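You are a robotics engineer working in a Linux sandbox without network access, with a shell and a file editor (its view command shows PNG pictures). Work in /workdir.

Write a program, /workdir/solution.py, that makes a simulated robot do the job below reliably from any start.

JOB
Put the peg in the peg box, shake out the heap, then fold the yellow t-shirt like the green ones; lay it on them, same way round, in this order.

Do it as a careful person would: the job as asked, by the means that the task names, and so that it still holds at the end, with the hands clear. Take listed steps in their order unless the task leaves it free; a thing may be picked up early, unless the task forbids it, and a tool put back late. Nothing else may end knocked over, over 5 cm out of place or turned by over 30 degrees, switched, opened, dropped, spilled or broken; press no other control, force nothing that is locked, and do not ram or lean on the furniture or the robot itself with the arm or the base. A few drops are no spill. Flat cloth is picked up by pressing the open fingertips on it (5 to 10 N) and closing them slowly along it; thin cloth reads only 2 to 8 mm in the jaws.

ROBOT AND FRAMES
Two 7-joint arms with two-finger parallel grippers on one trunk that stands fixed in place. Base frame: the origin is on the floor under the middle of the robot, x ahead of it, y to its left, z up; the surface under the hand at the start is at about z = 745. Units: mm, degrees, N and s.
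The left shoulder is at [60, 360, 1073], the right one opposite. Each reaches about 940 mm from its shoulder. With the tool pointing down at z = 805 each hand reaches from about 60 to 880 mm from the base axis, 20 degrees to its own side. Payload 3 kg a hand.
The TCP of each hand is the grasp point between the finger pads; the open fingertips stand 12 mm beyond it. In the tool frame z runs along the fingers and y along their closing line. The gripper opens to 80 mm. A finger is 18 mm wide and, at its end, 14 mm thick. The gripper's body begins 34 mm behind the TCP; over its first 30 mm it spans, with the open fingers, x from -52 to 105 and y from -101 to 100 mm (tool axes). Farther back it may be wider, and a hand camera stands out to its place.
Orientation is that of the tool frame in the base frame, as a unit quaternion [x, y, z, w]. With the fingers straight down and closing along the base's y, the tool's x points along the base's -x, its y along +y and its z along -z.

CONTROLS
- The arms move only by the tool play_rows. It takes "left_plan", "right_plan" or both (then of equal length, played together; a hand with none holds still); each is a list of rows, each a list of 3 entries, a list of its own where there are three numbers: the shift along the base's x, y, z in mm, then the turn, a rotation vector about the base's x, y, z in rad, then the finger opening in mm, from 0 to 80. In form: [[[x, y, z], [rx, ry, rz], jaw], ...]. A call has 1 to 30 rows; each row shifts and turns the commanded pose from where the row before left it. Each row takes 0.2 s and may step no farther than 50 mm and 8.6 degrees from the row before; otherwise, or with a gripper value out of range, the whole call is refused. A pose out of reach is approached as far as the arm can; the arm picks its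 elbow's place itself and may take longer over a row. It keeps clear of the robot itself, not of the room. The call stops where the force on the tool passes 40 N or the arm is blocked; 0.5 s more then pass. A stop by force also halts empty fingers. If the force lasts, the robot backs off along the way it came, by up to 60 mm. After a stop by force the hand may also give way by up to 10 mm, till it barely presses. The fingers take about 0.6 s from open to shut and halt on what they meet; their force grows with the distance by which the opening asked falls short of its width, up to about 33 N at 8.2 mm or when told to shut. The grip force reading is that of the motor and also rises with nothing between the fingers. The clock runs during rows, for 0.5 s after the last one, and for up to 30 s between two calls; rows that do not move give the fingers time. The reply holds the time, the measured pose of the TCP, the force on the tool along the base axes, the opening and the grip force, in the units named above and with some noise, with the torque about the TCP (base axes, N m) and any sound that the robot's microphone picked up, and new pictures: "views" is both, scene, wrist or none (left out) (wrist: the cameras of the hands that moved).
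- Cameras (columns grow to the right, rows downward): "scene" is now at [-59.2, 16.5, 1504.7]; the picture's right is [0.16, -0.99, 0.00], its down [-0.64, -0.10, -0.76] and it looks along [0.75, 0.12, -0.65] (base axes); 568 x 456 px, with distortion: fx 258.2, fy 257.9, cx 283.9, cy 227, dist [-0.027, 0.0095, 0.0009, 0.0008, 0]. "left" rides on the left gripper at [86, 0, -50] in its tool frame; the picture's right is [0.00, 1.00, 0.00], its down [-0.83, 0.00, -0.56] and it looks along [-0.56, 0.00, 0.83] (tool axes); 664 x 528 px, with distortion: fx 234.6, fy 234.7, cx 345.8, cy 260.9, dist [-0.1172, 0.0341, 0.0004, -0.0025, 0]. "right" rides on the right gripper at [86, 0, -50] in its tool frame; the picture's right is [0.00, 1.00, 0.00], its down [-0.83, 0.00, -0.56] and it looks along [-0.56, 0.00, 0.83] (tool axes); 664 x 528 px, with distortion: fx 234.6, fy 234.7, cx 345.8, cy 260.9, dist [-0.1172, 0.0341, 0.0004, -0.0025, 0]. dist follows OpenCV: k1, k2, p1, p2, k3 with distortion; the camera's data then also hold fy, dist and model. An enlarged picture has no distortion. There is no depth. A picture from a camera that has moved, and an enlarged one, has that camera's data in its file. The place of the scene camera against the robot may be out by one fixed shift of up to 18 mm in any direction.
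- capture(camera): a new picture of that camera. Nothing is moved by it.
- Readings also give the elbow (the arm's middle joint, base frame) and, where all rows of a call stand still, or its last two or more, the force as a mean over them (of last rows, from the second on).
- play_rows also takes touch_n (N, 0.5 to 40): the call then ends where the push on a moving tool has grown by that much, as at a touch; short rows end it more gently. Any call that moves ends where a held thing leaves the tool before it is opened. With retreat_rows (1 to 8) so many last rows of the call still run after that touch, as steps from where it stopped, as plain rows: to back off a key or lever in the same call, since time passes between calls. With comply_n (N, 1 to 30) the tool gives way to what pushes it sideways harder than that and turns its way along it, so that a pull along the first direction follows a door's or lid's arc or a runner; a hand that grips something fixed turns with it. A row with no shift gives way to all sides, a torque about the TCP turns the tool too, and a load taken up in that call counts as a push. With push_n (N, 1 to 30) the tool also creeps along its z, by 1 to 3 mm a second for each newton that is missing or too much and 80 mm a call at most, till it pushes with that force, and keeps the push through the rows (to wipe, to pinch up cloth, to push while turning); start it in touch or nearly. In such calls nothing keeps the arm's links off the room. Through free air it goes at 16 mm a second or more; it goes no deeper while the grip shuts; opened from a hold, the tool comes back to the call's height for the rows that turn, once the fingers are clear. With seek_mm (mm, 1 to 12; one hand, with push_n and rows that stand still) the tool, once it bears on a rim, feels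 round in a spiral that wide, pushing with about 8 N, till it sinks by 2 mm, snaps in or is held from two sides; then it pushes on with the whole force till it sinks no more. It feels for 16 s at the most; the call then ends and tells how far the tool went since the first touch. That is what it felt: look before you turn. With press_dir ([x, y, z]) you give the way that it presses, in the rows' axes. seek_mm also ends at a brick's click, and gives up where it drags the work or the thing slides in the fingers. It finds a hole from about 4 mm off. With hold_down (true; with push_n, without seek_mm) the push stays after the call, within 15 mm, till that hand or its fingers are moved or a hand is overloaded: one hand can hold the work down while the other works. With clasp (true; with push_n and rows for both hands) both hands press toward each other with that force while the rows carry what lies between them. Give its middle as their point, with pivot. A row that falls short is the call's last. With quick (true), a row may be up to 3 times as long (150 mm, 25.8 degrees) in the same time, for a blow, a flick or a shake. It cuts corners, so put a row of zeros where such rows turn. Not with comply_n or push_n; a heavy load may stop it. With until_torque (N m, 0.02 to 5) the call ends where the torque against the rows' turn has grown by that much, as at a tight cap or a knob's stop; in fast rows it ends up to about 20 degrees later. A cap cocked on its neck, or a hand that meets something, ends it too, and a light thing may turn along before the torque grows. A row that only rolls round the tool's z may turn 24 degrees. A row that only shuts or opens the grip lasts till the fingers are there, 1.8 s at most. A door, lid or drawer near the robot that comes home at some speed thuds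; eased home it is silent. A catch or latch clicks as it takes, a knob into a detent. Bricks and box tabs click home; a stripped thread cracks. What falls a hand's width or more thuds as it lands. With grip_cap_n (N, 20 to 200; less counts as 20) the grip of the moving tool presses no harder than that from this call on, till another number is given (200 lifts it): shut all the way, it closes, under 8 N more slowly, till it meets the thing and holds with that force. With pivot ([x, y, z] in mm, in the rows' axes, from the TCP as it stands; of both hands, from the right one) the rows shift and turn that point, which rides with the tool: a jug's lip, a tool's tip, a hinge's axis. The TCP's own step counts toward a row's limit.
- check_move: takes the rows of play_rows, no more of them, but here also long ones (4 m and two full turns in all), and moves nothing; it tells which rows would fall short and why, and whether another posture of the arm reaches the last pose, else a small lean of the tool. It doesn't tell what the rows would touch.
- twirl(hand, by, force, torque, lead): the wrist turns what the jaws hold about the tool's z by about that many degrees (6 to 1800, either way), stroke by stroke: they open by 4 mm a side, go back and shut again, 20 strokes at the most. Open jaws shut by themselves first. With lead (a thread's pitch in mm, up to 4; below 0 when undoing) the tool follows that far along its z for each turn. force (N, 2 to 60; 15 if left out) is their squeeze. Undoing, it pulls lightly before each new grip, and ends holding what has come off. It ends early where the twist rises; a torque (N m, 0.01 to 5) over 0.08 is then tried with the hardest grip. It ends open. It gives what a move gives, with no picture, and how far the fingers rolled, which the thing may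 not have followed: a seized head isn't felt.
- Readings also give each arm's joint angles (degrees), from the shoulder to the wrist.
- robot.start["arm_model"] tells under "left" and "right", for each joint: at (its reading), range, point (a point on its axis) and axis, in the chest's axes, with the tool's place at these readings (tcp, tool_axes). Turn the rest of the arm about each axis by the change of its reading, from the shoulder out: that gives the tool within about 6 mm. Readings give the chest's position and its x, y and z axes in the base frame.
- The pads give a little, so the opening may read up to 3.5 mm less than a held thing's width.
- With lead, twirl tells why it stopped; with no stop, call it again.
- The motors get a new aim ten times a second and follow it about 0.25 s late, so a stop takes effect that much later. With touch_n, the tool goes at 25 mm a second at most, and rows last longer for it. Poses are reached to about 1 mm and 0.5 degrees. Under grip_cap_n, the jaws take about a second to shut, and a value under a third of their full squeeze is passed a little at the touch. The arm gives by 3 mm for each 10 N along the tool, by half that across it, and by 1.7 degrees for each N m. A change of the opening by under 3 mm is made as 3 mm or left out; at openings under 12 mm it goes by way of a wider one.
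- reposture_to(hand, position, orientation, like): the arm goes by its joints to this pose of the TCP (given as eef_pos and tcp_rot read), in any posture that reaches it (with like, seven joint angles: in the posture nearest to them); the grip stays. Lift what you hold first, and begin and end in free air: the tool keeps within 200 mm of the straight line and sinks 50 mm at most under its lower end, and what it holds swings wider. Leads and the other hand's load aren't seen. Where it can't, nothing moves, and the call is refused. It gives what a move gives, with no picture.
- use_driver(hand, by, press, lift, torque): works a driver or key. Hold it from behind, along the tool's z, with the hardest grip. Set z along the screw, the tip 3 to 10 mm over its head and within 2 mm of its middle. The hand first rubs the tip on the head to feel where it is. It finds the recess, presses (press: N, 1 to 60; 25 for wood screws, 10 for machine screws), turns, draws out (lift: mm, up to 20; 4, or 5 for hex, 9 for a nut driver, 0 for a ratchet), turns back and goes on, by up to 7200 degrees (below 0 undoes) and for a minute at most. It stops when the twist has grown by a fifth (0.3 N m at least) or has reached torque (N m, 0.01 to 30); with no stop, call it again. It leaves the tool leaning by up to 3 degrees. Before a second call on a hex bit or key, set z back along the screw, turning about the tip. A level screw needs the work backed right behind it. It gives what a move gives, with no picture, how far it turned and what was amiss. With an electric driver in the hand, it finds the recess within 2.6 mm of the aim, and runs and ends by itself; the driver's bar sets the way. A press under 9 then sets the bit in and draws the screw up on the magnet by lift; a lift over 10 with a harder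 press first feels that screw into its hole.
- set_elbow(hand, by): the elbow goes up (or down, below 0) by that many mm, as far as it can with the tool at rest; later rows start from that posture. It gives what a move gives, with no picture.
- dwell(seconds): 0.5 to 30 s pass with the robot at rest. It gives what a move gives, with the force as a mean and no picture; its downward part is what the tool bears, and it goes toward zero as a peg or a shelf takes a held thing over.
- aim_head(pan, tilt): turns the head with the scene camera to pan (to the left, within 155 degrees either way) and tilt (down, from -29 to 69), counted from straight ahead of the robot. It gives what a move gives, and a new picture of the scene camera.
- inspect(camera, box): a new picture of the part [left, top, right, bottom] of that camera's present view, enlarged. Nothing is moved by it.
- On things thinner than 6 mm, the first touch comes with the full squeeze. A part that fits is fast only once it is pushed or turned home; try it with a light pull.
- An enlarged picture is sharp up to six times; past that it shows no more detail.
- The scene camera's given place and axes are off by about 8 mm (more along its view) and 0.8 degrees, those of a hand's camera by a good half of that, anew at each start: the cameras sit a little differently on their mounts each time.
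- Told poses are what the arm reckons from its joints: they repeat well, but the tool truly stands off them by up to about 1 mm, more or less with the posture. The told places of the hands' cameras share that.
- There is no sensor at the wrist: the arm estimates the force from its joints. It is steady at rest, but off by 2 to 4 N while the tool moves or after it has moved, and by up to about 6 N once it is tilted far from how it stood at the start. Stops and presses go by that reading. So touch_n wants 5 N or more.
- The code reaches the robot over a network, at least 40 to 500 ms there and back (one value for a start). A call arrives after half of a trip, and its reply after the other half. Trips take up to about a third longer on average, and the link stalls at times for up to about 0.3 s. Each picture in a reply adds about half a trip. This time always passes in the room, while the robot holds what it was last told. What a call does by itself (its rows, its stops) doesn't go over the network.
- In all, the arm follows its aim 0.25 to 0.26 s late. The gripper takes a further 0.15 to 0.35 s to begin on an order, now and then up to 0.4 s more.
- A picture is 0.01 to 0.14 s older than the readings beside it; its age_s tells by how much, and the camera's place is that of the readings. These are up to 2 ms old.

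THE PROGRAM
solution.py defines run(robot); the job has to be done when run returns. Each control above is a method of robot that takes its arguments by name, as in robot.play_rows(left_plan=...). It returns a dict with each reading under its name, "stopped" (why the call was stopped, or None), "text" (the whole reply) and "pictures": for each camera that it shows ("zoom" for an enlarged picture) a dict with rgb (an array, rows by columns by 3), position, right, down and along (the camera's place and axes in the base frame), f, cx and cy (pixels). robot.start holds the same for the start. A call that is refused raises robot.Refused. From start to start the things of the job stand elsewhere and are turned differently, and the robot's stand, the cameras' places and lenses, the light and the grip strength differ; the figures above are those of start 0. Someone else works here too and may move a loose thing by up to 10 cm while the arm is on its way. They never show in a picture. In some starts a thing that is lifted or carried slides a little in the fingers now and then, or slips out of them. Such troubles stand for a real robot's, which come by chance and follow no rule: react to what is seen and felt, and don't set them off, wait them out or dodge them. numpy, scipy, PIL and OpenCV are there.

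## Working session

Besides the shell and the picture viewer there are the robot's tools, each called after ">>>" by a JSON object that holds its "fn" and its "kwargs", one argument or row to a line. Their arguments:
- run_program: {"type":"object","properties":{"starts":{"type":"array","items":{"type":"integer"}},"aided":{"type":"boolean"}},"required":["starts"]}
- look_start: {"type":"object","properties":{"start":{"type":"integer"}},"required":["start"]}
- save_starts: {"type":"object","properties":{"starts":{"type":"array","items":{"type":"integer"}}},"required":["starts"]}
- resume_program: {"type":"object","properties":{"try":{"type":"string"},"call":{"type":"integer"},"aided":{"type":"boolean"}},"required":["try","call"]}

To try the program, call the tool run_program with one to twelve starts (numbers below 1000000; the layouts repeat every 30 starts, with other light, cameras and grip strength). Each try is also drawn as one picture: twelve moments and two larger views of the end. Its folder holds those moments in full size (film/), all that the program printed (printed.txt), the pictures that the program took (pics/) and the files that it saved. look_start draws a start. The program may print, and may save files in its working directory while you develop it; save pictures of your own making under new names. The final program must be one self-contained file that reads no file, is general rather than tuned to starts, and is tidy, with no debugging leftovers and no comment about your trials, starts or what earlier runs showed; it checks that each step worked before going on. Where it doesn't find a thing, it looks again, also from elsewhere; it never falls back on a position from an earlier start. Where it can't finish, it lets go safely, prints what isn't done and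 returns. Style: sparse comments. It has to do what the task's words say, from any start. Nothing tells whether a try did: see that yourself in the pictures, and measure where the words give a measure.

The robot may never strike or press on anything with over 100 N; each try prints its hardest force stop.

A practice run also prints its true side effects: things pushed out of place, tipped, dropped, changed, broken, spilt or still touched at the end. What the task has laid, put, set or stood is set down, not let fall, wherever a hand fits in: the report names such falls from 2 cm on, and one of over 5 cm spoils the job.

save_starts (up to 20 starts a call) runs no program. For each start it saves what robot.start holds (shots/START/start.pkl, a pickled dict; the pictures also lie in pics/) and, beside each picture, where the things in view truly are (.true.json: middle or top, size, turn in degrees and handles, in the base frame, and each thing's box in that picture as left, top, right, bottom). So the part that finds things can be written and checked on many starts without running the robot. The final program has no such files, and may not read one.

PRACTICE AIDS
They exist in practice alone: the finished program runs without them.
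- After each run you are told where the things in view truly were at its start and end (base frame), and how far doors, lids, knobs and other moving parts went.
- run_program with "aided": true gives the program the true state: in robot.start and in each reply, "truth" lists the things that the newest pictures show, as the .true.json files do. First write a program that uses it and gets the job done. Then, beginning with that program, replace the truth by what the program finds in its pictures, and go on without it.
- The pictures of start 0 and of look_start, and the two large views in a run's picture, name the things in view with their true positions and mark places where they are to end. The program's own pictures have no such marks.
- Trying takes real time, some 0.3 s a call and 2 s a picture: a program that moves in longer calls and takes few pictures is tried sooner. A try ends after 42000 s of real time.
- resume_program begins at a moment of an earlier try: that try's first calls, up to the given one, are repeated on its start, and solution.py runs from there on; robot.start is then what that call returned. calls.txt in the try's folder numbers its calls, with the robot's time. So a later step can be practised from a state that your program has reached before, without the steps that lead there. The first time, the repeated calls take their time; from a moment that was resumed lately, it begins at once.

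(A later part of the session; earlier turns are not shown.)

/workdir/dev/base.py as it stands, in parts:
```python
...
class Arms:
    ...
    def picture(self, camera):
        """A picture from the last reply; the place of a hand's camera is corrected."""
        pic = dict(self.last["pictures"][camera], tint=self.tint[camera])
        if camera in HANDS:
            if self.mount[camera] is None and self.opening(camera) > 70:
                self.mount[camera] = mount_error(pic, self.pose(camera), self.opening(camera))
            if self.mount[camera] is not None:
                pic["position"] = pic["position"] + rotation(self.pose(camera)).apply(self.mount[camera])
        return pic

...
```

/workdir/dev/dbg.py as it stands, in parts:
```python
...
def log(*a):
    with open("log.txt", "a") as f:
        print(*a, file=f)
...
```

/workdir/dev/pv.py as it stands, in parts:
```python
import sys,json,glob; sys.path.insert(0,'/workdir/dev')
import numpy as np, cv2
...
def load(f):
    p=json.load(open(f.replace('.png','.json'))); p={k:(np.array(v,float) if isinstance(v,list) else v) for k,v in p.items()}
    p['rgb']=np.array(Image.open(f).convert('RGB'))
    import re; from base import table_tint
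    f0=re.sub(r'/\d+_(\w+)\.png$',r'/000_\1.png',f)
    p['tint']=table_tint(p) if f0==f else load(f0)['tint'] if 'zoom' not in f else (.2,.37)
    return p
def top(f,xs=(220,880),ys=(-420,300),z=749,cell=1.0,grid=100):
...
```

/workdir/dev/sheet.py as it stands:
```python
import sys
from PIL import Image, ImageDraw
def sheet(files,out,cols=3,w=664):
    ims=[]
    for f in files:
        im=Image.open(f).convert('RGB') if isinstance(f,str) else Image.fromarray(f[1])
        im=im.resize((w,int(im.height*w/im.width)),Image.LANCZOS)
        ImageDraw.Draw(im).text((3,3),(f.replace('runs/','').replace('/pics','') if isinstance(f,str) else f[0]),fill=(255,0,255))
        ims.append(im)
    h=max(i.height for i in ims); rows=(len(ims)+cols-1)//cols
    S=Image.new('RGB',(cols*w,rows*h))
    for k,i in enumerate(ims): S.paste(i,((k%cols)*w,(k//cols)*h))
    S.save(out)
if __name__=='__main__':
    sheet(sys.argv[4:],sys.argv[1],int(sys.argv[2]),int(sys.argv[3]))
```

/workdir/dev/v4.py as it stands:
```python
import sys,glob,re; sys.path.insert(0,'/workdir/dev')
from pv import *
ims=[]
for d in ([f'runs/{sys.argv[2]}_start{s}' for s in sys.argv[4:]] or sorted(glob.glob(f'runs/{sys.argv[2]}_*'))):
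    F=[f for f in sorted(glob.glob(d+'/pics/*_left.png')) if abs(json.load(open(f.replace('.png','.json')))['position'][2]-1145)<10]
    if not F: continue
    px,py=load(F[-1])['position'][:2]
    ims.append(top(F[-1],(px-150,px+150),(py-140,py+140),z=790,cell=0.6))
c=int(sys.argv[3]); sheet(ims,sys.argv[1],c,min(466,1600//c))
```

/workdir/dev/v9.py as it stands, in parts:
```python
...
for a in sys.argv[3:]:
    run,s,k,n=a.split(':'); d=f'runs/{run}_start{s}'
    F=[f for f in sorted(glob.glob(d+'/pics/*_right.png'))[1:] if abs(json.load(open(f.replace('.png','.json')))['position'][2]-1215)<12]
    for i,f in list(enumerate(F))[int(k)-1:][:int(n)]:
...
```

>>> {"fn": "run_program", "kwargs": {
  "starts": [391,392,393,394,395,397,399,404,410,414,415,419],
  "aided": true
}}

```text
start 391: the program ran to its end; ended at 223 s after 68 calls; force stops 0; side effects: none; picture: runs/033_start391/film.png
truly, at the start (base frame, mm): peg middle [644.0, 435.0, 763.0], turned 93.0 degrees; peg pot top [685.0, 317.0, 759.0], turned -90.0 degrees; yellow t-shirt middle [773.0, -251.0, 777.0], its own corners (two of the hem, then the upper outer ends) [[698.0, -276.0, 746.0], [766.0, -249.0, 746.0], [847.0, -333.0, 746.0], [700.0, -191.0, 746.0]], the middle of its top edge [860.0, -250.0, 750.0], 20% lying open; peg box middle [685.0, 317.0, 777.0], turned -90.0 degrees; folded green t-shirt middle [448.0, 397.0, 776.0], turned -97.0 degrees; small board middle [685.0, 365.0, 750.0], turned -90.0 degrees; folded green t-shirt middle [458.0, 394.0, 755.0], turned -100.0 degrees
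truly, at the end (base frame, mm): peg middle [681.0, 321.0, 767.0], turned 132.0 degrees; peg pot top [685.0, 317.0, 759.0], turned -90.0 degrees; yellow t-shirt middle [439.0, 401.0, 799.0], its own corners (two of the hem, then the upper outer ends) [[525.0, 409.0, 799.0], [513.0, 360.0, 799.0], [467.0, 339.0, 796.0], [449.0, 364.0, 804.0]], the middle of its top edge [540.0, 394.0, 788.0], 26% lying open; folded green t-shirt middle [448.0, 397.0, 776.0], turned -97.0 degrees; folded green t-shirt middle [458.0, 394.0, 755.0], turned -100.0 degrees; peg box middle [685.0, 317.0, 777.0], turned -90.0 degrees; small board middle [685.0, 365.0, 750.0], turned -90.0 degrees

start 392: the program ran to its end; ended at 236 s after 68 calls; force stops 0; side effects: none; picture: runs/033_start392/film.png
truly, at the start (base frame, mm): peg middle [652.0, 407.0, 763.0], turned 66.0 degrees; peg pot top [635.0, 267.0, 759.0], turned -90.0 degrees; yellow t-shirt middle [779.0, -361.0, 777.0], its own corners (two of the hem, then the upper outer ends) [[701.0, -372.0, 746.0], [772.0, -358.0, 746.0], [837.0, -456.0, 746.0], [718.0, -289.0, 746.0]], the middle of its top edge [865.0, -377.0, 750.0], 21% lying open; peg box middle [635.0, 267.0, 777.0], turned -90.0 degrees; small board middle [635.0, 315.0, 750.0], turned -90.0 degrees; folded green t-shirt middle [370.0, 368.0, 776.0], turned -87.0 degrees; folded green t-shirt middle [381.0, 374.0, 755.0], turned -90.0 degrees
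truly, at the end (base frame, mm): peg middle [636.0, 273.0, 767.0], turned 48.0 degrees; peg pot top [635.0, 267.0, 759.0], turned -90.0 degrees; yellow t-shirt middle [360.0, 369.0, 799.0], its own corners (two of the hem, then the upper outer ends) [[436.0, 404.0, 796.0], [434.0, 338.0, 799.0], [377.0, 279.0, 801.0], [374.0, 355.0, 811.0]], the middle of its top edge [463.0, 366.0, 790.0], 27% lying open; folded green t-shirt middle [370.0, 368.0, 776.0], turned -87.0 degrees; folded green t-shirt middle [381.0, 374.0, 755.0], turned -90.0 degrees; peg box middle [635.0, 267.0, 777.0], turned -90.0 degrees; small board middle [635.0, 315.0, 750.0], turned -90.0 degrees

start 393: the program ran to its end; ended at 276 s after 80 calls; force stops 0; side effects: none; picture: runs/033_start393/film.png
truly, at the start (base frame, mm): peg middle [659.0, 342.0, 763.0], turned -34.0 degrees; peg pot top [685.0, 217.0, 759.0], turned -90.0 degrees; yellow t-shirt middle [810.0, -370.0, 777.0], its own corners (two of the hem, then the upper outer ends) [[732.0, -384.0, 746.0], [803.0, -367.0, 746.0], [871.0, -463.0, 746.0], [747.0, -300.0, 746.0]], the middle of its top edge [896.0, -383.0, 750.0], 21% lying open; folded green t-shirt middle [436.0, 304.0, 776.0], turned -97.0 degrees; folded green t-shirt middle [446.0, 301.0, 755.0], turned -99.0 degrees; peg box middle [685.0, 217.0, 777.0], turned -90.0 degrees; small board middle [685.0, 265.0, 750.0], turned -90.0 degrees
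truly, at the end (base frame, mm): peg middle [685.0, 214.0, 767.0], turned -48.0 degrees; peg pot top [685.0, 217.0, 759.0], turned -90.0 degrees; yellow t-shirt middle [429.0, 309.0, 800.0], its own corners (two of the hem, then the upper outer ends) [[523.0, 317.0, 800.0], [506.0, 265.0, 797.0], [453.0, 260.0, 796.0], [426.0, 267.0, 803.0]], the middle of its top edge [536.0, 302.0, 788.0], 26% lying open; folded green t-shirt middle [436.0, 304.0, 776.0], turned -97.0 degrees; folded green t-shirt middle [446.0, 301.0, 755.0], turned -99.0 degrees; peg box middle [685.0, 217.0, 777.0], turned -90.0 degrees; small board middle [685.0, 265.0, 750.0], turned -90.0 degrees

start 394: the program ran to its end; ended at 229 s after 70 calls; force stops 0; side effects: none; picture: runs/033_start394/film.png
truly, at the start (base frame, mm): peg middle [615.0, 491.0, 763.0], turned -174.0 degrees; peg pot top [684.0, 405.0, 759.0], turned -18.0 degrees; yellow t-shirt middle [798.0, -276.0, 777.0], its own corners (two of the hem, then the upper outer ends) [[719.0, -278.0, 746.0], [792.0, -272.0, 746.0], [845.0, -376.0, 746.0], [746.0, -197.0, 746.0]], the middle of its top edge [881.0, -301.0, 750.0], 20% lying open; folded green t-shirt middle [389.0, 461.0, 776.0], turned -88.0 degrees; small board middle [635.0, 415.0, 750.0], turned -90.0 degrees; folded green t-shirt middle [399.0, 465.0, 755.0], turned -91.0 degrees; peg box middle [684.0, 405.0, 777.0], turned -18.0 degrees
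truly, at the end (base frame, mm): peg middle [684.0, 403.0, 767.0], turned -156.0 degrees; peg pot top [684.0, 405.0, 759.0], turned -18.0 degrees; yellow t-shirt middle [381.0, 461.0, 800.0], its own corners (two of the hem, then the upper outer ends) [[471.0, 484.0, 800.0], [470.0, 439.0, 801.0], [389.0, 374.0, 801.0], [386.0, 460.0, 798.0]], the middle of its top edge [481.0, 450.0, 789.0], 25% lying open; folded green t-shirt middle [389.0, 461.0, 776.0], turned -88.0 degrees; folded green t-shirt middle [399.0, 465.0, 755.0], turned -91.0 degrees; small board middle [635.0, 415.0, 750.0], turned -90.0 degrees; peg box middle [684.0, 405.0, 777.0], turned -18.0 degrees

start 395: the program ran to its end; ended at 254 s after 71 calls; force stops 0; side effects: none; picture: runs/033_start395/film.png
truly, at the start (base frame, mm): peg middle [684.0, 222.0, 763.0], turned 166.0 degrees; peg pot top [685.0, 117.0, 759.0], turned -90.0 degrees; yellow t-shirt middle [802.0, -498.0, 777.0], its own corners (two of the hem, then the upper outer ends) [[726.0, -520.0, 746.0], [795.0, -496.0, 746.0], [872.0, -584.0, 746.0], [732.0, -435.0, 746.0]], the middle of its top edge [889.0, -502.0, 750.0], 21% lying open; folded green t-shirt middle [442.0, 209.0, 776.0], turned -86.0 degrees; peg box middle [685.0, 117.0, 777.0], turned -90.0 degrees; folded green t-shirt middle [454.0, 216.0, 755.0], turned -88.0 degrees; small board middle [685.0, 165.0, 750.0], turned -90.0 degrees
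truly, at the end (base frame, mm): peg middle [685.0, 117.0, 767.0], turned 133.0 degrees; peg pot top [685.0, 117.0, 759.0], turned -90.0 degrees; yellow t-shirt middle [427.0, 212.0, 799.0], its own corners (two of the hem, then the upper outer ends) [[501.0, 235.0, 799.0], [514.0, 183.0, 796.0], [479.0, 183.0, 794.0], [460.0, 157.0, 804.0]], the middle of its top edge [535.0, 245.0, 789.0], 27% lying open; folded green t-shirt middle [442.0, 209.0, 776.0], turned -86.0 degrees; folded green t-shirt middle [454.0, 216.0, 755.0], turned -88.0 degrees; peg box middle [685.0, 117.0, 777.0], turned -90.0 degrees; small board middle [685.0, 165.0, 750.0], turned -90.0 degrees

start 397: the program ran to its end; ended at 263 s after 73 calls; force stops 1, the hardest at 40 N; side effects: none; picture: runs/033_start397/film.png
truly, at the start (base frame, mm): peg middle [600.0, 425.0, 763.0], turned 110.0 degrees; peg pot top [680.0, 298.0, 759.0], turned 172.0 degrees; yellow t-shirt middle [771.0, -351.0, 777.0], its own corners (two of the hem, then the upper outer ends) [[693.0, -365.0, 746.0], [764.0, -348.0, 746.0], [831.0, -444.0, 746.0], [708.0, -281.0, 746.0]], the middle of its top edge [857.0, -364.0, 750.0], 21% lying open; folded green t-shirt middle [370.0, 338.0, 776.0], turned -90.0 degrees; peg box middle [680.0, 298.0, 777.0], turned 172.0 degrees; small board middle [635.0, 315.0, 750.0], turned -90.0 degrees; folded green t-shirt middle [380.0, 340.0, 755.0], turned -93.0 degrees
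truly, at the end (base frame, mm): peg middle [681.0, 302.0, 767.0], turned 125.0 degrees; peg pot top [680.0, 298.0, 759.0], turned 172.0 degrees; yellow t-shirt middle [361.0, 338.0, 800.0], its own corners (two of the hem, then the upper outer ends) [[445.0, 350.0, 803.0], [445.0, 312.0, 797.0], [401.0, 267.0, 795.0], [353.0, 393.0, 797.0]], the middle of its top edge [463.0, 352.0, 788.0], 26% lying open; folded green t-shirt middle [370.0, 338.0, 776.0], turned -90.0 degrees; folded green t-shirt middle [380.0, 340.0, 755.0], turned -93.0 degrees; small board middle [635.0, 315.0, 750.0], turned -90.0 degrees; peg box middle [680.0, 298.0, 777.0], turned 172.0 degrees

start 399: the program ran to its end; ended at 231 s after 70 calls; force stops 0; side effects: none; picture: runs/033_start399/film.png
truly, at the start (base frame, mm): peg middle [650.0, 216.0, 763.0], turned 92.0 degrees; peg pot top [635.0, 67.0, 759.0], turned -90.0 degrees; yellow t-shirt middle [673.0, -548.0, 777.0], its own corners (two of the hem, then the upper outer ends) [[595.0, -563.0, 746.0], [666.0, -546.0, 746.0], [735.0, -640.0, 746.0], [609.0, -479.0, 746.0]], the middle of its top edge [759.0, -560.0, 750.0], 21% lying open; folded green t-shirt middle [407.0, 144.0, 776.0], turned -92.0 degrees; folded green t-shirt middle [417.0, 145.0, 755.0], turned -95.0 degrees; peg box middle [635.0, 67.0, 777.0], turned -90.0 degrees; small board middle [635.0, 115.0, 750.0], turned -90.0 degrees
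truly, at the end (base frame, mm): peg middle [636.0, 72.0, 767.0], turned 50.0 degrees; peg pot top [635.0, 67.0, 759.0], turned -90.0 degrees; yellow t-shirt middle [404.0, 144.0, 800.0], its own corners (two of the hem, then the upper outer ends) [[494.0, 182.0, 802.0], [488.0, 94.0, 796.0], [411.0, 113.0, 798.0], [409.0, 87.0, 802.0]], the middle of its top edge [510.0, 153.0, 788.0], 26% lying open; folded green t-shirt middle [407.0, 144.0, 776.0], turned -92.0 degrees; folded green t-shirt middle [417.0, 145.0, 755.0], turned -95.0 degrees; peg box middle [635.0, 67.0, 777.0], turned -90.0 degrees; small board middle [635.0, 115.0, 750.0], turned -90.0 degrees

start 404: the program ran to its end; ended at 252 s after 68 calls; force stops 0; side effects: none; picture: runs/033_start404/film.png
truly, at the start (base frame, mm): peg middle [597.0, 519.0, 763.0], turned 123.0 degrees; peg pot top [631.0, 367.0, 759.0], turned -90.0 degrees; yellow t-shirt middle [765.0, -211.0, 777.0], its own corners (two of the hem, then the upper outer ends) [[686.0, -208.0, 746.0], [759.0, -207.0, 746.0], [804.0, -314.0, 746.0], [718.0, -129.0, 746.0]], the middle of its top edge [846.0, -242.0, 750.0], 21% lying open; peg box middle [631.0, 367.0, 777.0], turned -90.0 degrees; small board middle [631.0, 415.0, 750.0], turned -90.0 degrees; folded green t-shirt middle [393.0, 455.0, 776.0], turned -88.0 degrees; folded green t-shirt middle [403.0, 460.0, 755.0], turned -90.0 degrees
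truly, at the end (base frame, mm): peg middle [630.0, 370.0, 767.0], turned 131.0 degrees; peg pot top [632.0, 367.0, 759.0], turned -90.0 degrees; yellow t-shirt middle [383.0, 458.0, 799.0], its own corners (two of the hem, then the upper outer ends) [[469.0, 481.0, 799.0], [479.0, 424.0, 796.0], [409.0, 430.0, 792.0], [391.0, 422.0, 802.0]], the middle of its top edge [489.0, 467.0, 788.0], 27% lying open; folded green t-shirt middle [393.0, 455.0, 776.0], turned -88.0 degrees; folded green t-shirt middle [403.0, 460.0, 755.0], turned -90.0 degrees; peg box middle [632.0, 367.0, 777.0], turned -90.0 degrees; small board middle [631.0, 415.0, 750.0], turned -90.0 degrees

start 410: the program ran to its end; ended at 368 s after 101 calls; force stops 0; side effects: none; picture: runs/033_start410/film.png
truly, at the start (base frame, mm): peg middle [641.0, 203.0, 763.0], turned 26.0 degrees; peg pot top [644.0, 68.0, 759.0], turned -93.0 degrees; yellow t-shirt middle [771.0, -561.0, 777.0], its own corners (two of the hem, then the upper outer ends) [[692.0, -558.0, 746.0], [765.0, -557.0, 746.0], [811.0, -664.0, 746.0], [724.0, -479.0, 746.0]], the middle of its top edge [852.0, -591.0, 750.0], 21% lying open; peg box middle [644.0, 68.0, 777.0], turned -93.0 degrees; small board middle [647.0, 116.0, 750.0], turned -93.0 degrees; folded green t-shirt middle [405.0, 186.0, 776.0], turned -85.0 degrees; folded green t-shirt middle [417.0, 193.0, 755.0], turned -88.0 degrees
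truly, at the end (base frame, mm): peg middle [645.0, 68.0, 767.0], turned -50.0 degrees; peg pot top [644.0, 68.0, 759.0], turned -93.0 degrees; yellow t-shirt middle [401.0, 180.0, 800.0], its own corners (two of the hem, then the upper outer ends) [[483.0, 213.0, 803.0], [495.0, 170.0, 797.0], [438.0, 128.0, 796.0], [422.0, 141.0, 806.0]], the middle of its top edge [502.0, 201.0, 789.0], 25% lying open; folded green t-shirt middle [405.0, 186.0, 776.0], turned -85.0 degrees; folded green t-shirt middle [417.0, 193.0, 755.0], turned -88.0 degrees; peg box middle [644.0, 68.0, 777.0], turned -93.0 degrees; small board middle [647.0, 116.0, 750.0], turned -93.0 degrees

start 414: the program ran to its end; ended at 289 s after 71 calls; force stops 0; side effects: none; picture: runs/033_start414/film.png
truly, at the start (base frame, mm): peg middle [585.0, 290.0, 763.0], turned 102.0 degrees; peg pot top [635.0, 167.0, 759.0], turned -90.0 degrees; yellow t-shirt middle [773.0, -469.0, 777.0], its own corners (two of the hem, then the upper outer ends) [[695.0, -461.0, 746.0], [767.0, -465.0, 746.0], [806.0, -575.0, 746.0], [732.0, -384.0, 746.0]], the middle of its top edge [853.0, -505.0, 750.0], 21% lying open; peg box middle [635.0, 167.0, 777.0], turned -90.0 degrees; small board middle [635.0, 215.0, 750.0], turned -90.0 degrees; folded green t-shirt middle [377.0, 277.0, 776.0], turned -89.0 degrees; folded green t-shirt middle [387.0, 281.0, 755.0], turned -92.0 degrees
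truly, at the end (base frame, mm): peg middle [634.0, 168.0, 767.0], turned 132.0 degrees; peg pot top [635.0, 167.0, 759.0], turned -90.0 degrees; yellow t-shirt middle [375.0, 276.0, 800.0], its own corners (two of the hem, then the upper outer ends) [[458.0, 317.0, 807.0], [453.0, 256.0, 811.0], [379.0, 184.0, 795.0], [378.0, 228.0, 807.0]], the middle of its top edge [480.0, 274.0, 795.0], 25% lying open; folded green t-shirt middle [377.0, 277.0, 776.0], turned -89.0 degrees; folded green t-shirt middle [387.0, 281.0, 755.0], turned -92.0 degrees; peg box middle [635.0, 167.0, 777.0], turned -90.0 degrees; small board middle [635.0, 215.0, 750.0], turned -90.0 degrees

start 415: the program ran to its end; ended at 271 s after 72 calls; force stops 0; side effects: none; picture: runs/033_start415/film.png
truly, at the start (base frame, mm): peg middle [662.0, 220.0, 763.0], turned -169.0 degrees; peg pot top [685.0, 117.0, 759.0], turned -90.0 degrees; yellow t-shirt middle [797.0, -488.0, 777.0], its own corners (two of the hem, then the upper outer ends) [[724.0, -518.0, 746.0], [789.0, -487.0, 746.0], [876.0, -565.0, 746.0], [720.0, -433.0, 746.0]], the middle of its top edge [884.0, -482.0, 750.0], 21% lying open; folded green t-shirt middle [455.0, 183.0, 776.0], turned -92.0 degrees; folded green t-shirt middle [465.0, 184.0, 755.0], turned -95.0 degrees; peg box middle [685.0, 117.0, 777.0], turned -90.0 degrees; small board middle [685.0, 165.0, 750.0], turned -90.0 degrees
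truly, at the end (base frame, mm): peg middle [682.0, 115.0, 767.0], turned 132.0 degrees; peg pot top [685.0, 117.0, 759.0], turned -90.0 degrees; yellow t-shirt middle [450.0, 180.0, 799.0], its own corners (two of the hem, then the upper outer ends) [[540.0, 201.0, 795.0], [541.0, 142.0, 800.0], [468.0, 149.0, 794.0], [474.0, 130.0, 805.0]], the middle of its top edge [556.0, 183.0, 788.0], 27% lying open; folded green t-shirt middle [455.0, 183.0, 776.0], turned -92.0 degrees; folded green t-shirt middle [465.0, 184.0, 755.0], turned -95.0 degrees; peg box middle [685.0, 117.0, 777.0], turned -90.0 degrees; small board middle [685.0, 165.0, 750.0], turned -90.0 degrees

start 419: the program ran to its end; ended at 238 s after 70 calls; force stops 0; side effects: none; picture: runs/033_start419/film.png
truly, at the start (base frame, mm): peg middle [603.0, 392.0, 760.0], turned 109.0 degrees; peg pot top [711.0, 326.0, 758.0], turned 119.0 degrees; yellow t-shirt middle [721.0, -379.0, 777.0], its own corners (two of the hem, then the upper outer ends) [[645.0, -356.0, 746.0], [716.0, -374.0, 746.0], [733.0, -489.0, 746.0], [696.0, -288.0, 746.0]], the middle of its top edge [792.0, -430.0, 750.0], 20% lying open; small board middle [648.0, 267.0, 750.0], turned -82.0 degrees; folded green t-shirt middle [401.0, 297.0, 776.0], turned -77.0 degrees; peg box middle [713.0, 327.0, 776.0], turned 119.0 degrees; folded green t-shirt middle [411.0, 309.0, 755.0], turned -79.0 degrees
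truly, at the end (base frame, mm): peg middle [719.0, 329.0, 765.0], turned 78.0 degrees; peg pot top [710.0, 328.0, 758.0], turned 118.0 degrees; yellow t-shirt middle [382.0, 301.0, 799.0], its own corners (two of the hem, then the upper outer ends) [[462.0, 347.0, 804.0], [482.0, 275.0, 795.0], [427.0, 251.0, 795.0], [332.0, 358.0, 797.0]], the middle of its top edge [479.0, 335.0, 788.0], 27% lying open; folded green t-shirt middle [401.0, 297.0, 776.0], turned -77.0 degrees; folded green t-shirt middle [411.0, 309.0, 755.0], turned -79.0 degrees; small board middle [648.0, 267.0, 750.0], turned -82.0 degrees; peg box middle [713.0, 329.0, 776.0], turned 118.0 degrees
```

```bash
cd /workdir && python3 dev/st4.py 033 | cut -c1-330; python3 dev/v4.py out/a.png 033 4; grep -h "TEXT" runs/033_start397/log.txt | cut -c1-500
```

```text
033.391 p0 L1=91 L[91,89,92,93,88] R[94,90,89,90,93] a179 n8 | P a-0.5 180.3x224.2 s3.1 n[-6, 99] h[4, 71] | S [-4.3,-2.5] -1.2 187 212.8 5.1 [-0,14.3,-5.8,3.2] N[540, 394]
033.392 p0 L1=95 L[88,88,88,89,90] R[87,87,87,92,89] a178 n-4 | P a-1.7 180.4x218.5 s3.0 n[14, 88] h[2, 63] | S [-0.7,0.2] -1.9 182.6 218.8 1.4 [2.9,7,0.2,2.5] N[463, 366]
033.393 p0 L1=93 L[89,89,87,90,94] R[88,89,88,89,91] a180 n18 | P a1.6 181.8x220.7 s0.9 n[-17, 100] h[0, 75] | S [-4.6,2.6] -5 183.2 212.8 1.7 [2.7,15.1,-3.8,1.2] N[536, 302]
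033.394 p0 L1=100 L[92,89,87,87,85] R[91,90,88,87,84] a179 n-5 | P a-0.5 176.9x213.3 s4.9 n[8, 98] h[-5, 84] | S [-1.6,-0.2] -2.8 182.6 210.1 6.3 [10,10,-7,-1] N[481, 450]
033.395 p80 L1=87 L[92,89,89,88,87] R[91,90,88,89,93] a179 n16 | P a-1.5 178.2x219.1 s2.2 n[-25, 98] h[7, 74] | S [-3.8,-6.9] 1.5 180.5 221.4 5.1 [-1.4,7.1,-4.2,11.6] N[535, 245]
033.397 p0 L1=85 L[87,87,87,85,88] R[88,87,86,88,85] a177 n7 L[86,86,86,87,85] R[88,88,87,86,85] a177 n6 | P a-4.2 171.4x223.8 s3.6 n[-12, 99] h[12, 75] | S [-3.1,0.8] 0.3 182.1 211.1 2.2 [1,7,-1,-1] N[463, 352]
033.399 p99 L1=87 L[84,87,90,93,97] R[88,89,87,94,99] a176 n14 | P a-4.3 187.2x218.8 s2.5 n[-24, 99] h[-1, 89] | S [2.2,9.4] -6.9 187.7 215.3 9.6 [8.4,10.8,5.3,-1] N[510, 153]
033.404 p0 L1=91 L[91,90,93,94,91] R[90,91,92,93,92] a179 n2 | P a-0.3 186.6x220.0 s2.6 n[-12, 93] h[5, 78] | S [-5.8,0.4] 2.2 193.8 212 5.8 [8.3,15.4,-0,-0.2] N[489, 467]
033.410 p98 L1=95 L[91,86,88,87,83] R[90,89,85,88,88] a179 n3 | P a-1.3 174.5x216.2 s5.1 n[-5, 96] h[1, 83] | S [2.9,1.9] 2.6 180.1 208.7 3 [10.1,3.3,-0.5,-3] N[502, 201]
033.414 p26 L1=101 L[87,86,87,88,92] R[86,87,86,89,92] a178 n-3 L[87,88,87,89,91] R[84,88,88,89,91] a178 n-3 | P a-3.4 178.0x218.0 s6.7 n[1, 107] h[-8, 84] | S [-2.5,10.4] 0.9 184.3 212.3 8.1 [8,6,8,-12] N[480, 274]
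033.415 p72 L1=91 L[92,89,91,90,87] R[91,91,90,89,88] a178 n3 | P a-2.1 182.8x215.2 s3.0 n[-4, 99] h[12, 83] | S [1.4,3.5] 1.7 186.5 210.3 1.3 [8.3,2.7,3.5,-2.1] N[556, 183]
033.419 p0 L1=85 L[86,89,89,88,90] R[88,87,88,94,93] a176 n9 | P a-3.4 181.2x216.9 s3.1 n[-18, 96] h[2, 82] | S [-6.4,-3.1] -2.9 184.9 220.4 4.9 [-1.7,18.2,-3.4,7.7] N[479, 335]
#4 +7 t=8.5 [do_job/stow_peg/pick_peg]  touch_n=7 rows=6 | l [604. 420.] 767.6 o=38.0 F=[-2.  2.  1.] q=[-12, 32, 5, 125, -8, 22, -69] TEXT ['stopped in row 6 (left hand): the force on the tool passed its limit at 40 N (the readings are from after the stop); the commanded pose is now the measured one']
#9 +19 t=19.8 [do_job/stow_peg/place_peg/set_peg]  touch_n=6 rows=8 | l [686. 297.] 775.2 o=15.7 F=[-1. -0.  1.] q=[-1, 40, 7, 107, -8, 32, -39] TEXT ["stopped in row 8 (left hand): the force on the tool changed by as much as was asked; the commanded pose now lies on the row's line, as far along as the tool got"]
```

View /workdir/out/a.png

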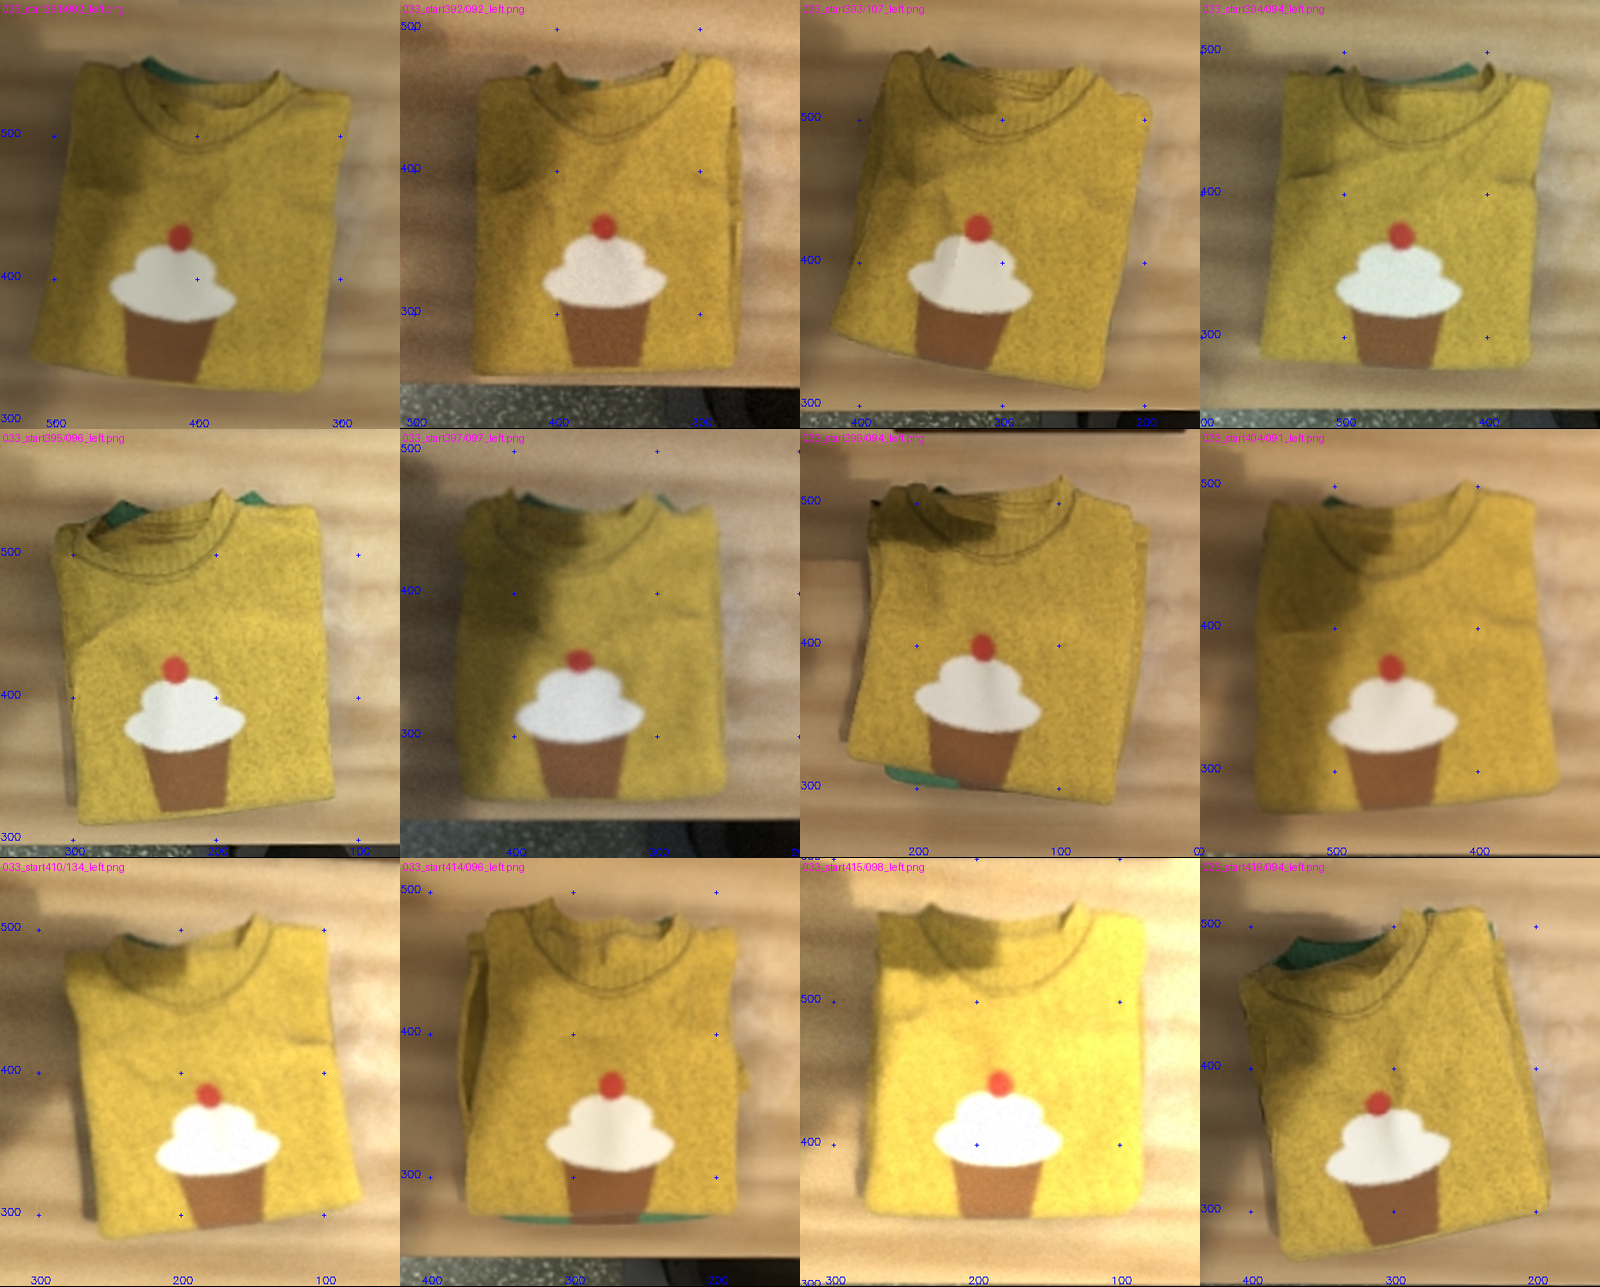

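```bash
cd /workdir && cat > dev/st5.py <<'E'
import sys,glob,re,ast,numpy as np,math
def loc(p,o,a):
    a=math.radians(a); d=np.subtract(p[:2],o); return np.array([d@[math.sin(a),-math.cos(a)], d@[math.cos(a),math.sin(a)]]).round().astype(int).tolist()
for pat in sys.argv[1:]:
  for f in sorted(glob.glob(f'runs/{pat}*/log.txt')):
    L=open(f).read().split('\n'); T=None; cur=[]
    for l in L:
        if l.startswith('      T'): T=np.array(ast.literal_eval(re.search(r'\[\[.*?\]\]',l).group(0)))
        if l.startswith('NOTE flat'):
            g=re.findall(r'\[.*?\]',l); o=ast.literal_eval(g[0]); r=l.split(g[0])[1].split(); a=float(r[0])
            cur=[f"F o{np.round(o).astype(int).tolist()} a{a%360:.0f} m{r[1]} n{loc(T[4],o,a)[0]} slv{[int(v) for v in ast.literal_eval(g[1])]} hem{[loc(T[k],o,a)[0] for k in (0,1)]}"]
        if l.startswith('NOTE folded'):
            g=re.findall(r'\[.*?\]',l); c=ast.literal_eval(g[-1]); o=ast.literal_eval(g[1]); a=float(l.split(g[1])[1].split()[0])
            if len(c)==5: cur.append(f"| y{o[1]:.0f} a{a:.0f} L{[int(v) for v in c]} n{loc(T[4],o,a)[0]}")
            if len(c)==10: cur.append(f"| y{o[1]:.0f} a{a:.0f} w{np.mean(c):.0f} n{loc(T[4],o,a)[0]} ny{T[4][1]}")
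    print(f[5:17].replace('_start','.'),' '.join(cur).replace(', ',','))
E
python3 dev/st5.py 033 026
```

```text
033.391 F o[314,-56] a179 m3.7 n2 slv[234,244] hem[156,-150] | y-60 a182 L[92,90,92,92,87] n9 | y-62 a179 w91 n8 ny-54
033.392 F o[321,-70] a179 m2.7 n2 slv[235,237] hem[156,-161] | y-70 a181 L[96,95,95,95,95] n6 | y-59 a178 w88 n-4 ny-63
033.393 F o[317,-125] a180 m4.7 n10 slv[248,239] hem[163,-158] | y-132 a182 L[94,95,92,92,93] n23 | y-130 a180 w89 n18 ny-112
033.394 F o[314,-47] a178 m3.9 n-6 slv[220,247] hem[160,-155] | y-58 a182 L[108,101,100,97,93] n10 | y-47 a179 w88 n-5 ny-52
033.395 F o[317,-224] a181 m2.8 n8 slv[248,241] hem[158,-157] | y-137 a182 L[92,89,87,85,81] n18 | y-139 a179 w90 n16 ny-123
033.397 F o[320,-65] a181 m4.1 n2 slv[215,241] hem[153,-153] | y-62 a183 L[86,85,85,85,84] n5 | y-44 a177 w87 n7 ny-37 | y-42 a177 w86 n6 ny-37
033.399 F o[317,-274] a180 m3.9 n9 slv[253,241] hem[151,-160] | y-152 a177 L[81,82,86,90,96] n8 | y-161 a176 w91 n14 ny-148
033.404 F o[314,-58] a180 m2.6 n3 slv[244,244] hem[162,-148] | y-56 a182 L[93,92,94,93,85] n7 | y-57 a179 w92 n2 ny-55
033.410 F o[315,-271] a179 m3.1 n6 slv[242,240] hem[151,-157] | y-174 a181 L[100,96,96,93,88] n13 | y-169 a179 w88 n3 ny-166
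033.414 F o[315,-166] a180 m3.8 n2 slv[248,243] hem[151,-165] | y-133 a180 L[101,100,99,102,104] n10 | y-124 a178 w88 n-3 ny-127 | y-123 a178 w88 n-3 ny-127
033.415 F o[316,-215] a179 m3.6 n-4 slv[240,243] hem[151,-158] | y-141 a181 L[96,91,89,90,87] n6 | y-140 a178 w90 n3 ny-137
033.419 F o[317,-123] a180 m3.2 n6 slv[206,244] hem[157,-158] | y-116 a181 L[85,85,85,85,83] n9 | y-97 a176 w89 n9 ny-88
026.216 F o[315,-120] a180 m4.3 n2 slv[230,242] hem[153,-151] | y-118 a182 L[95,92,93,93,91] n3 | y-116 a180 w93 n0 ny-117
026.218 F o[317,-54] a179 m2.6 n-1 slv[215,245] hem[155,-154] | y-53 a181 L[97,95,94,97,95] n8 | y-40 a177 w90 n1 ny-40
026.221 F o[319,-76] a180 m4.4 n4 slv[237,241] hem[151,-158] | y-75 a182 L[101,101,104,97,92] n7 | y-72 a180 w95 n0 ny-72
026.222 F o[317,-57] a180 m1.5 n-1 slv[234,240] hem[158,-160] | y-54 a181 L[104,98,97,96,97] n4 | y-51 a179 w95 n-4 ny-55
026.223 F o[317,-67] a180 m4.2 n0 slv[236,243] hem[154,-157] | y-68 a182 L[99,98,99,99,97] n8 | y-59 a179 w91 n-6 ny-66
026.226 F o[315,-73] a180 m1.9 n0 slv[243,246] hem[159,-155] | y-72 a182 L[99,96,97,96,97] n5 | y-70 a180 w96 n0 ny-70
026.227 F o[319,-75] a179 m3.4 n6 slv[228,241] hem[156,-156] | y-74 a182 L[100,96,95,96,95] n9 | y-70 a180 w92 n2 ny-68
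026.228 F o[317,-59] a180 m4.6 n4 slv[249,242] hem[160,-150] | y-56 a181 L[93,92,94,98,95] n9 | y-60 a179 w97 n10 ny-50
026.229 F o[318,-71] a179 m4.2 n-1 slv[229,245] hem[151,-152] | y-75 a182 L[105,102,99,96,93] n8 | y-56 a177 w90 n-7 ny-63
026.231 F o[317,-76] a181 m1.8 n5 slv[226,242] hem[153,-155] | y-82 a184 L[111,104,100,96,89] n13 | y-74 a181 w93 n-1 ny-75
026.232 F o[312,-73] a180 m2.3 n5 slv[243,239] hem[159,-153] | y-72 a182 L[91,89,88,89,88] n12 | y-74 a179 w91 n9 ny-65
026.233 F o[319,-117] a180 m3.5 n0 slv[224,243] hem[155,-150] | y-116 a182 L[93,91,90,90,88] n7 | y-114 a179 w92 n6 ny-108
```

```bash
cd /workdir && cat > dev/v10.py <<'E'
import sys,glob; sys.path.insert(0,'/workdir/dev')
from pv import *
# last 4 state views: flat, fold 1, fold 2, packet
ims=[]
for a in sys.argv[2:]:
    run,s=a.split(':'); d=f'runs/{run}_start{s}'
    F=[f for f in sorted(glob.glob(d+'/pics/*_right.png'))[1:] if abs(json.load(open(f.replace('.png','.json')))['position'][2]-1215)<12]
    for f in F[-4:]:
        y=int(load(f)['position'][1]); ims.append(top(f,(290,790),(y-270,y+270),cell=1.25))
sheet(ims,sys.argv[1],4,432)
E
python3 dev/v10.py out/a.png 033:393 033:395 033:399 033:392
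```

```text
(no output)
```

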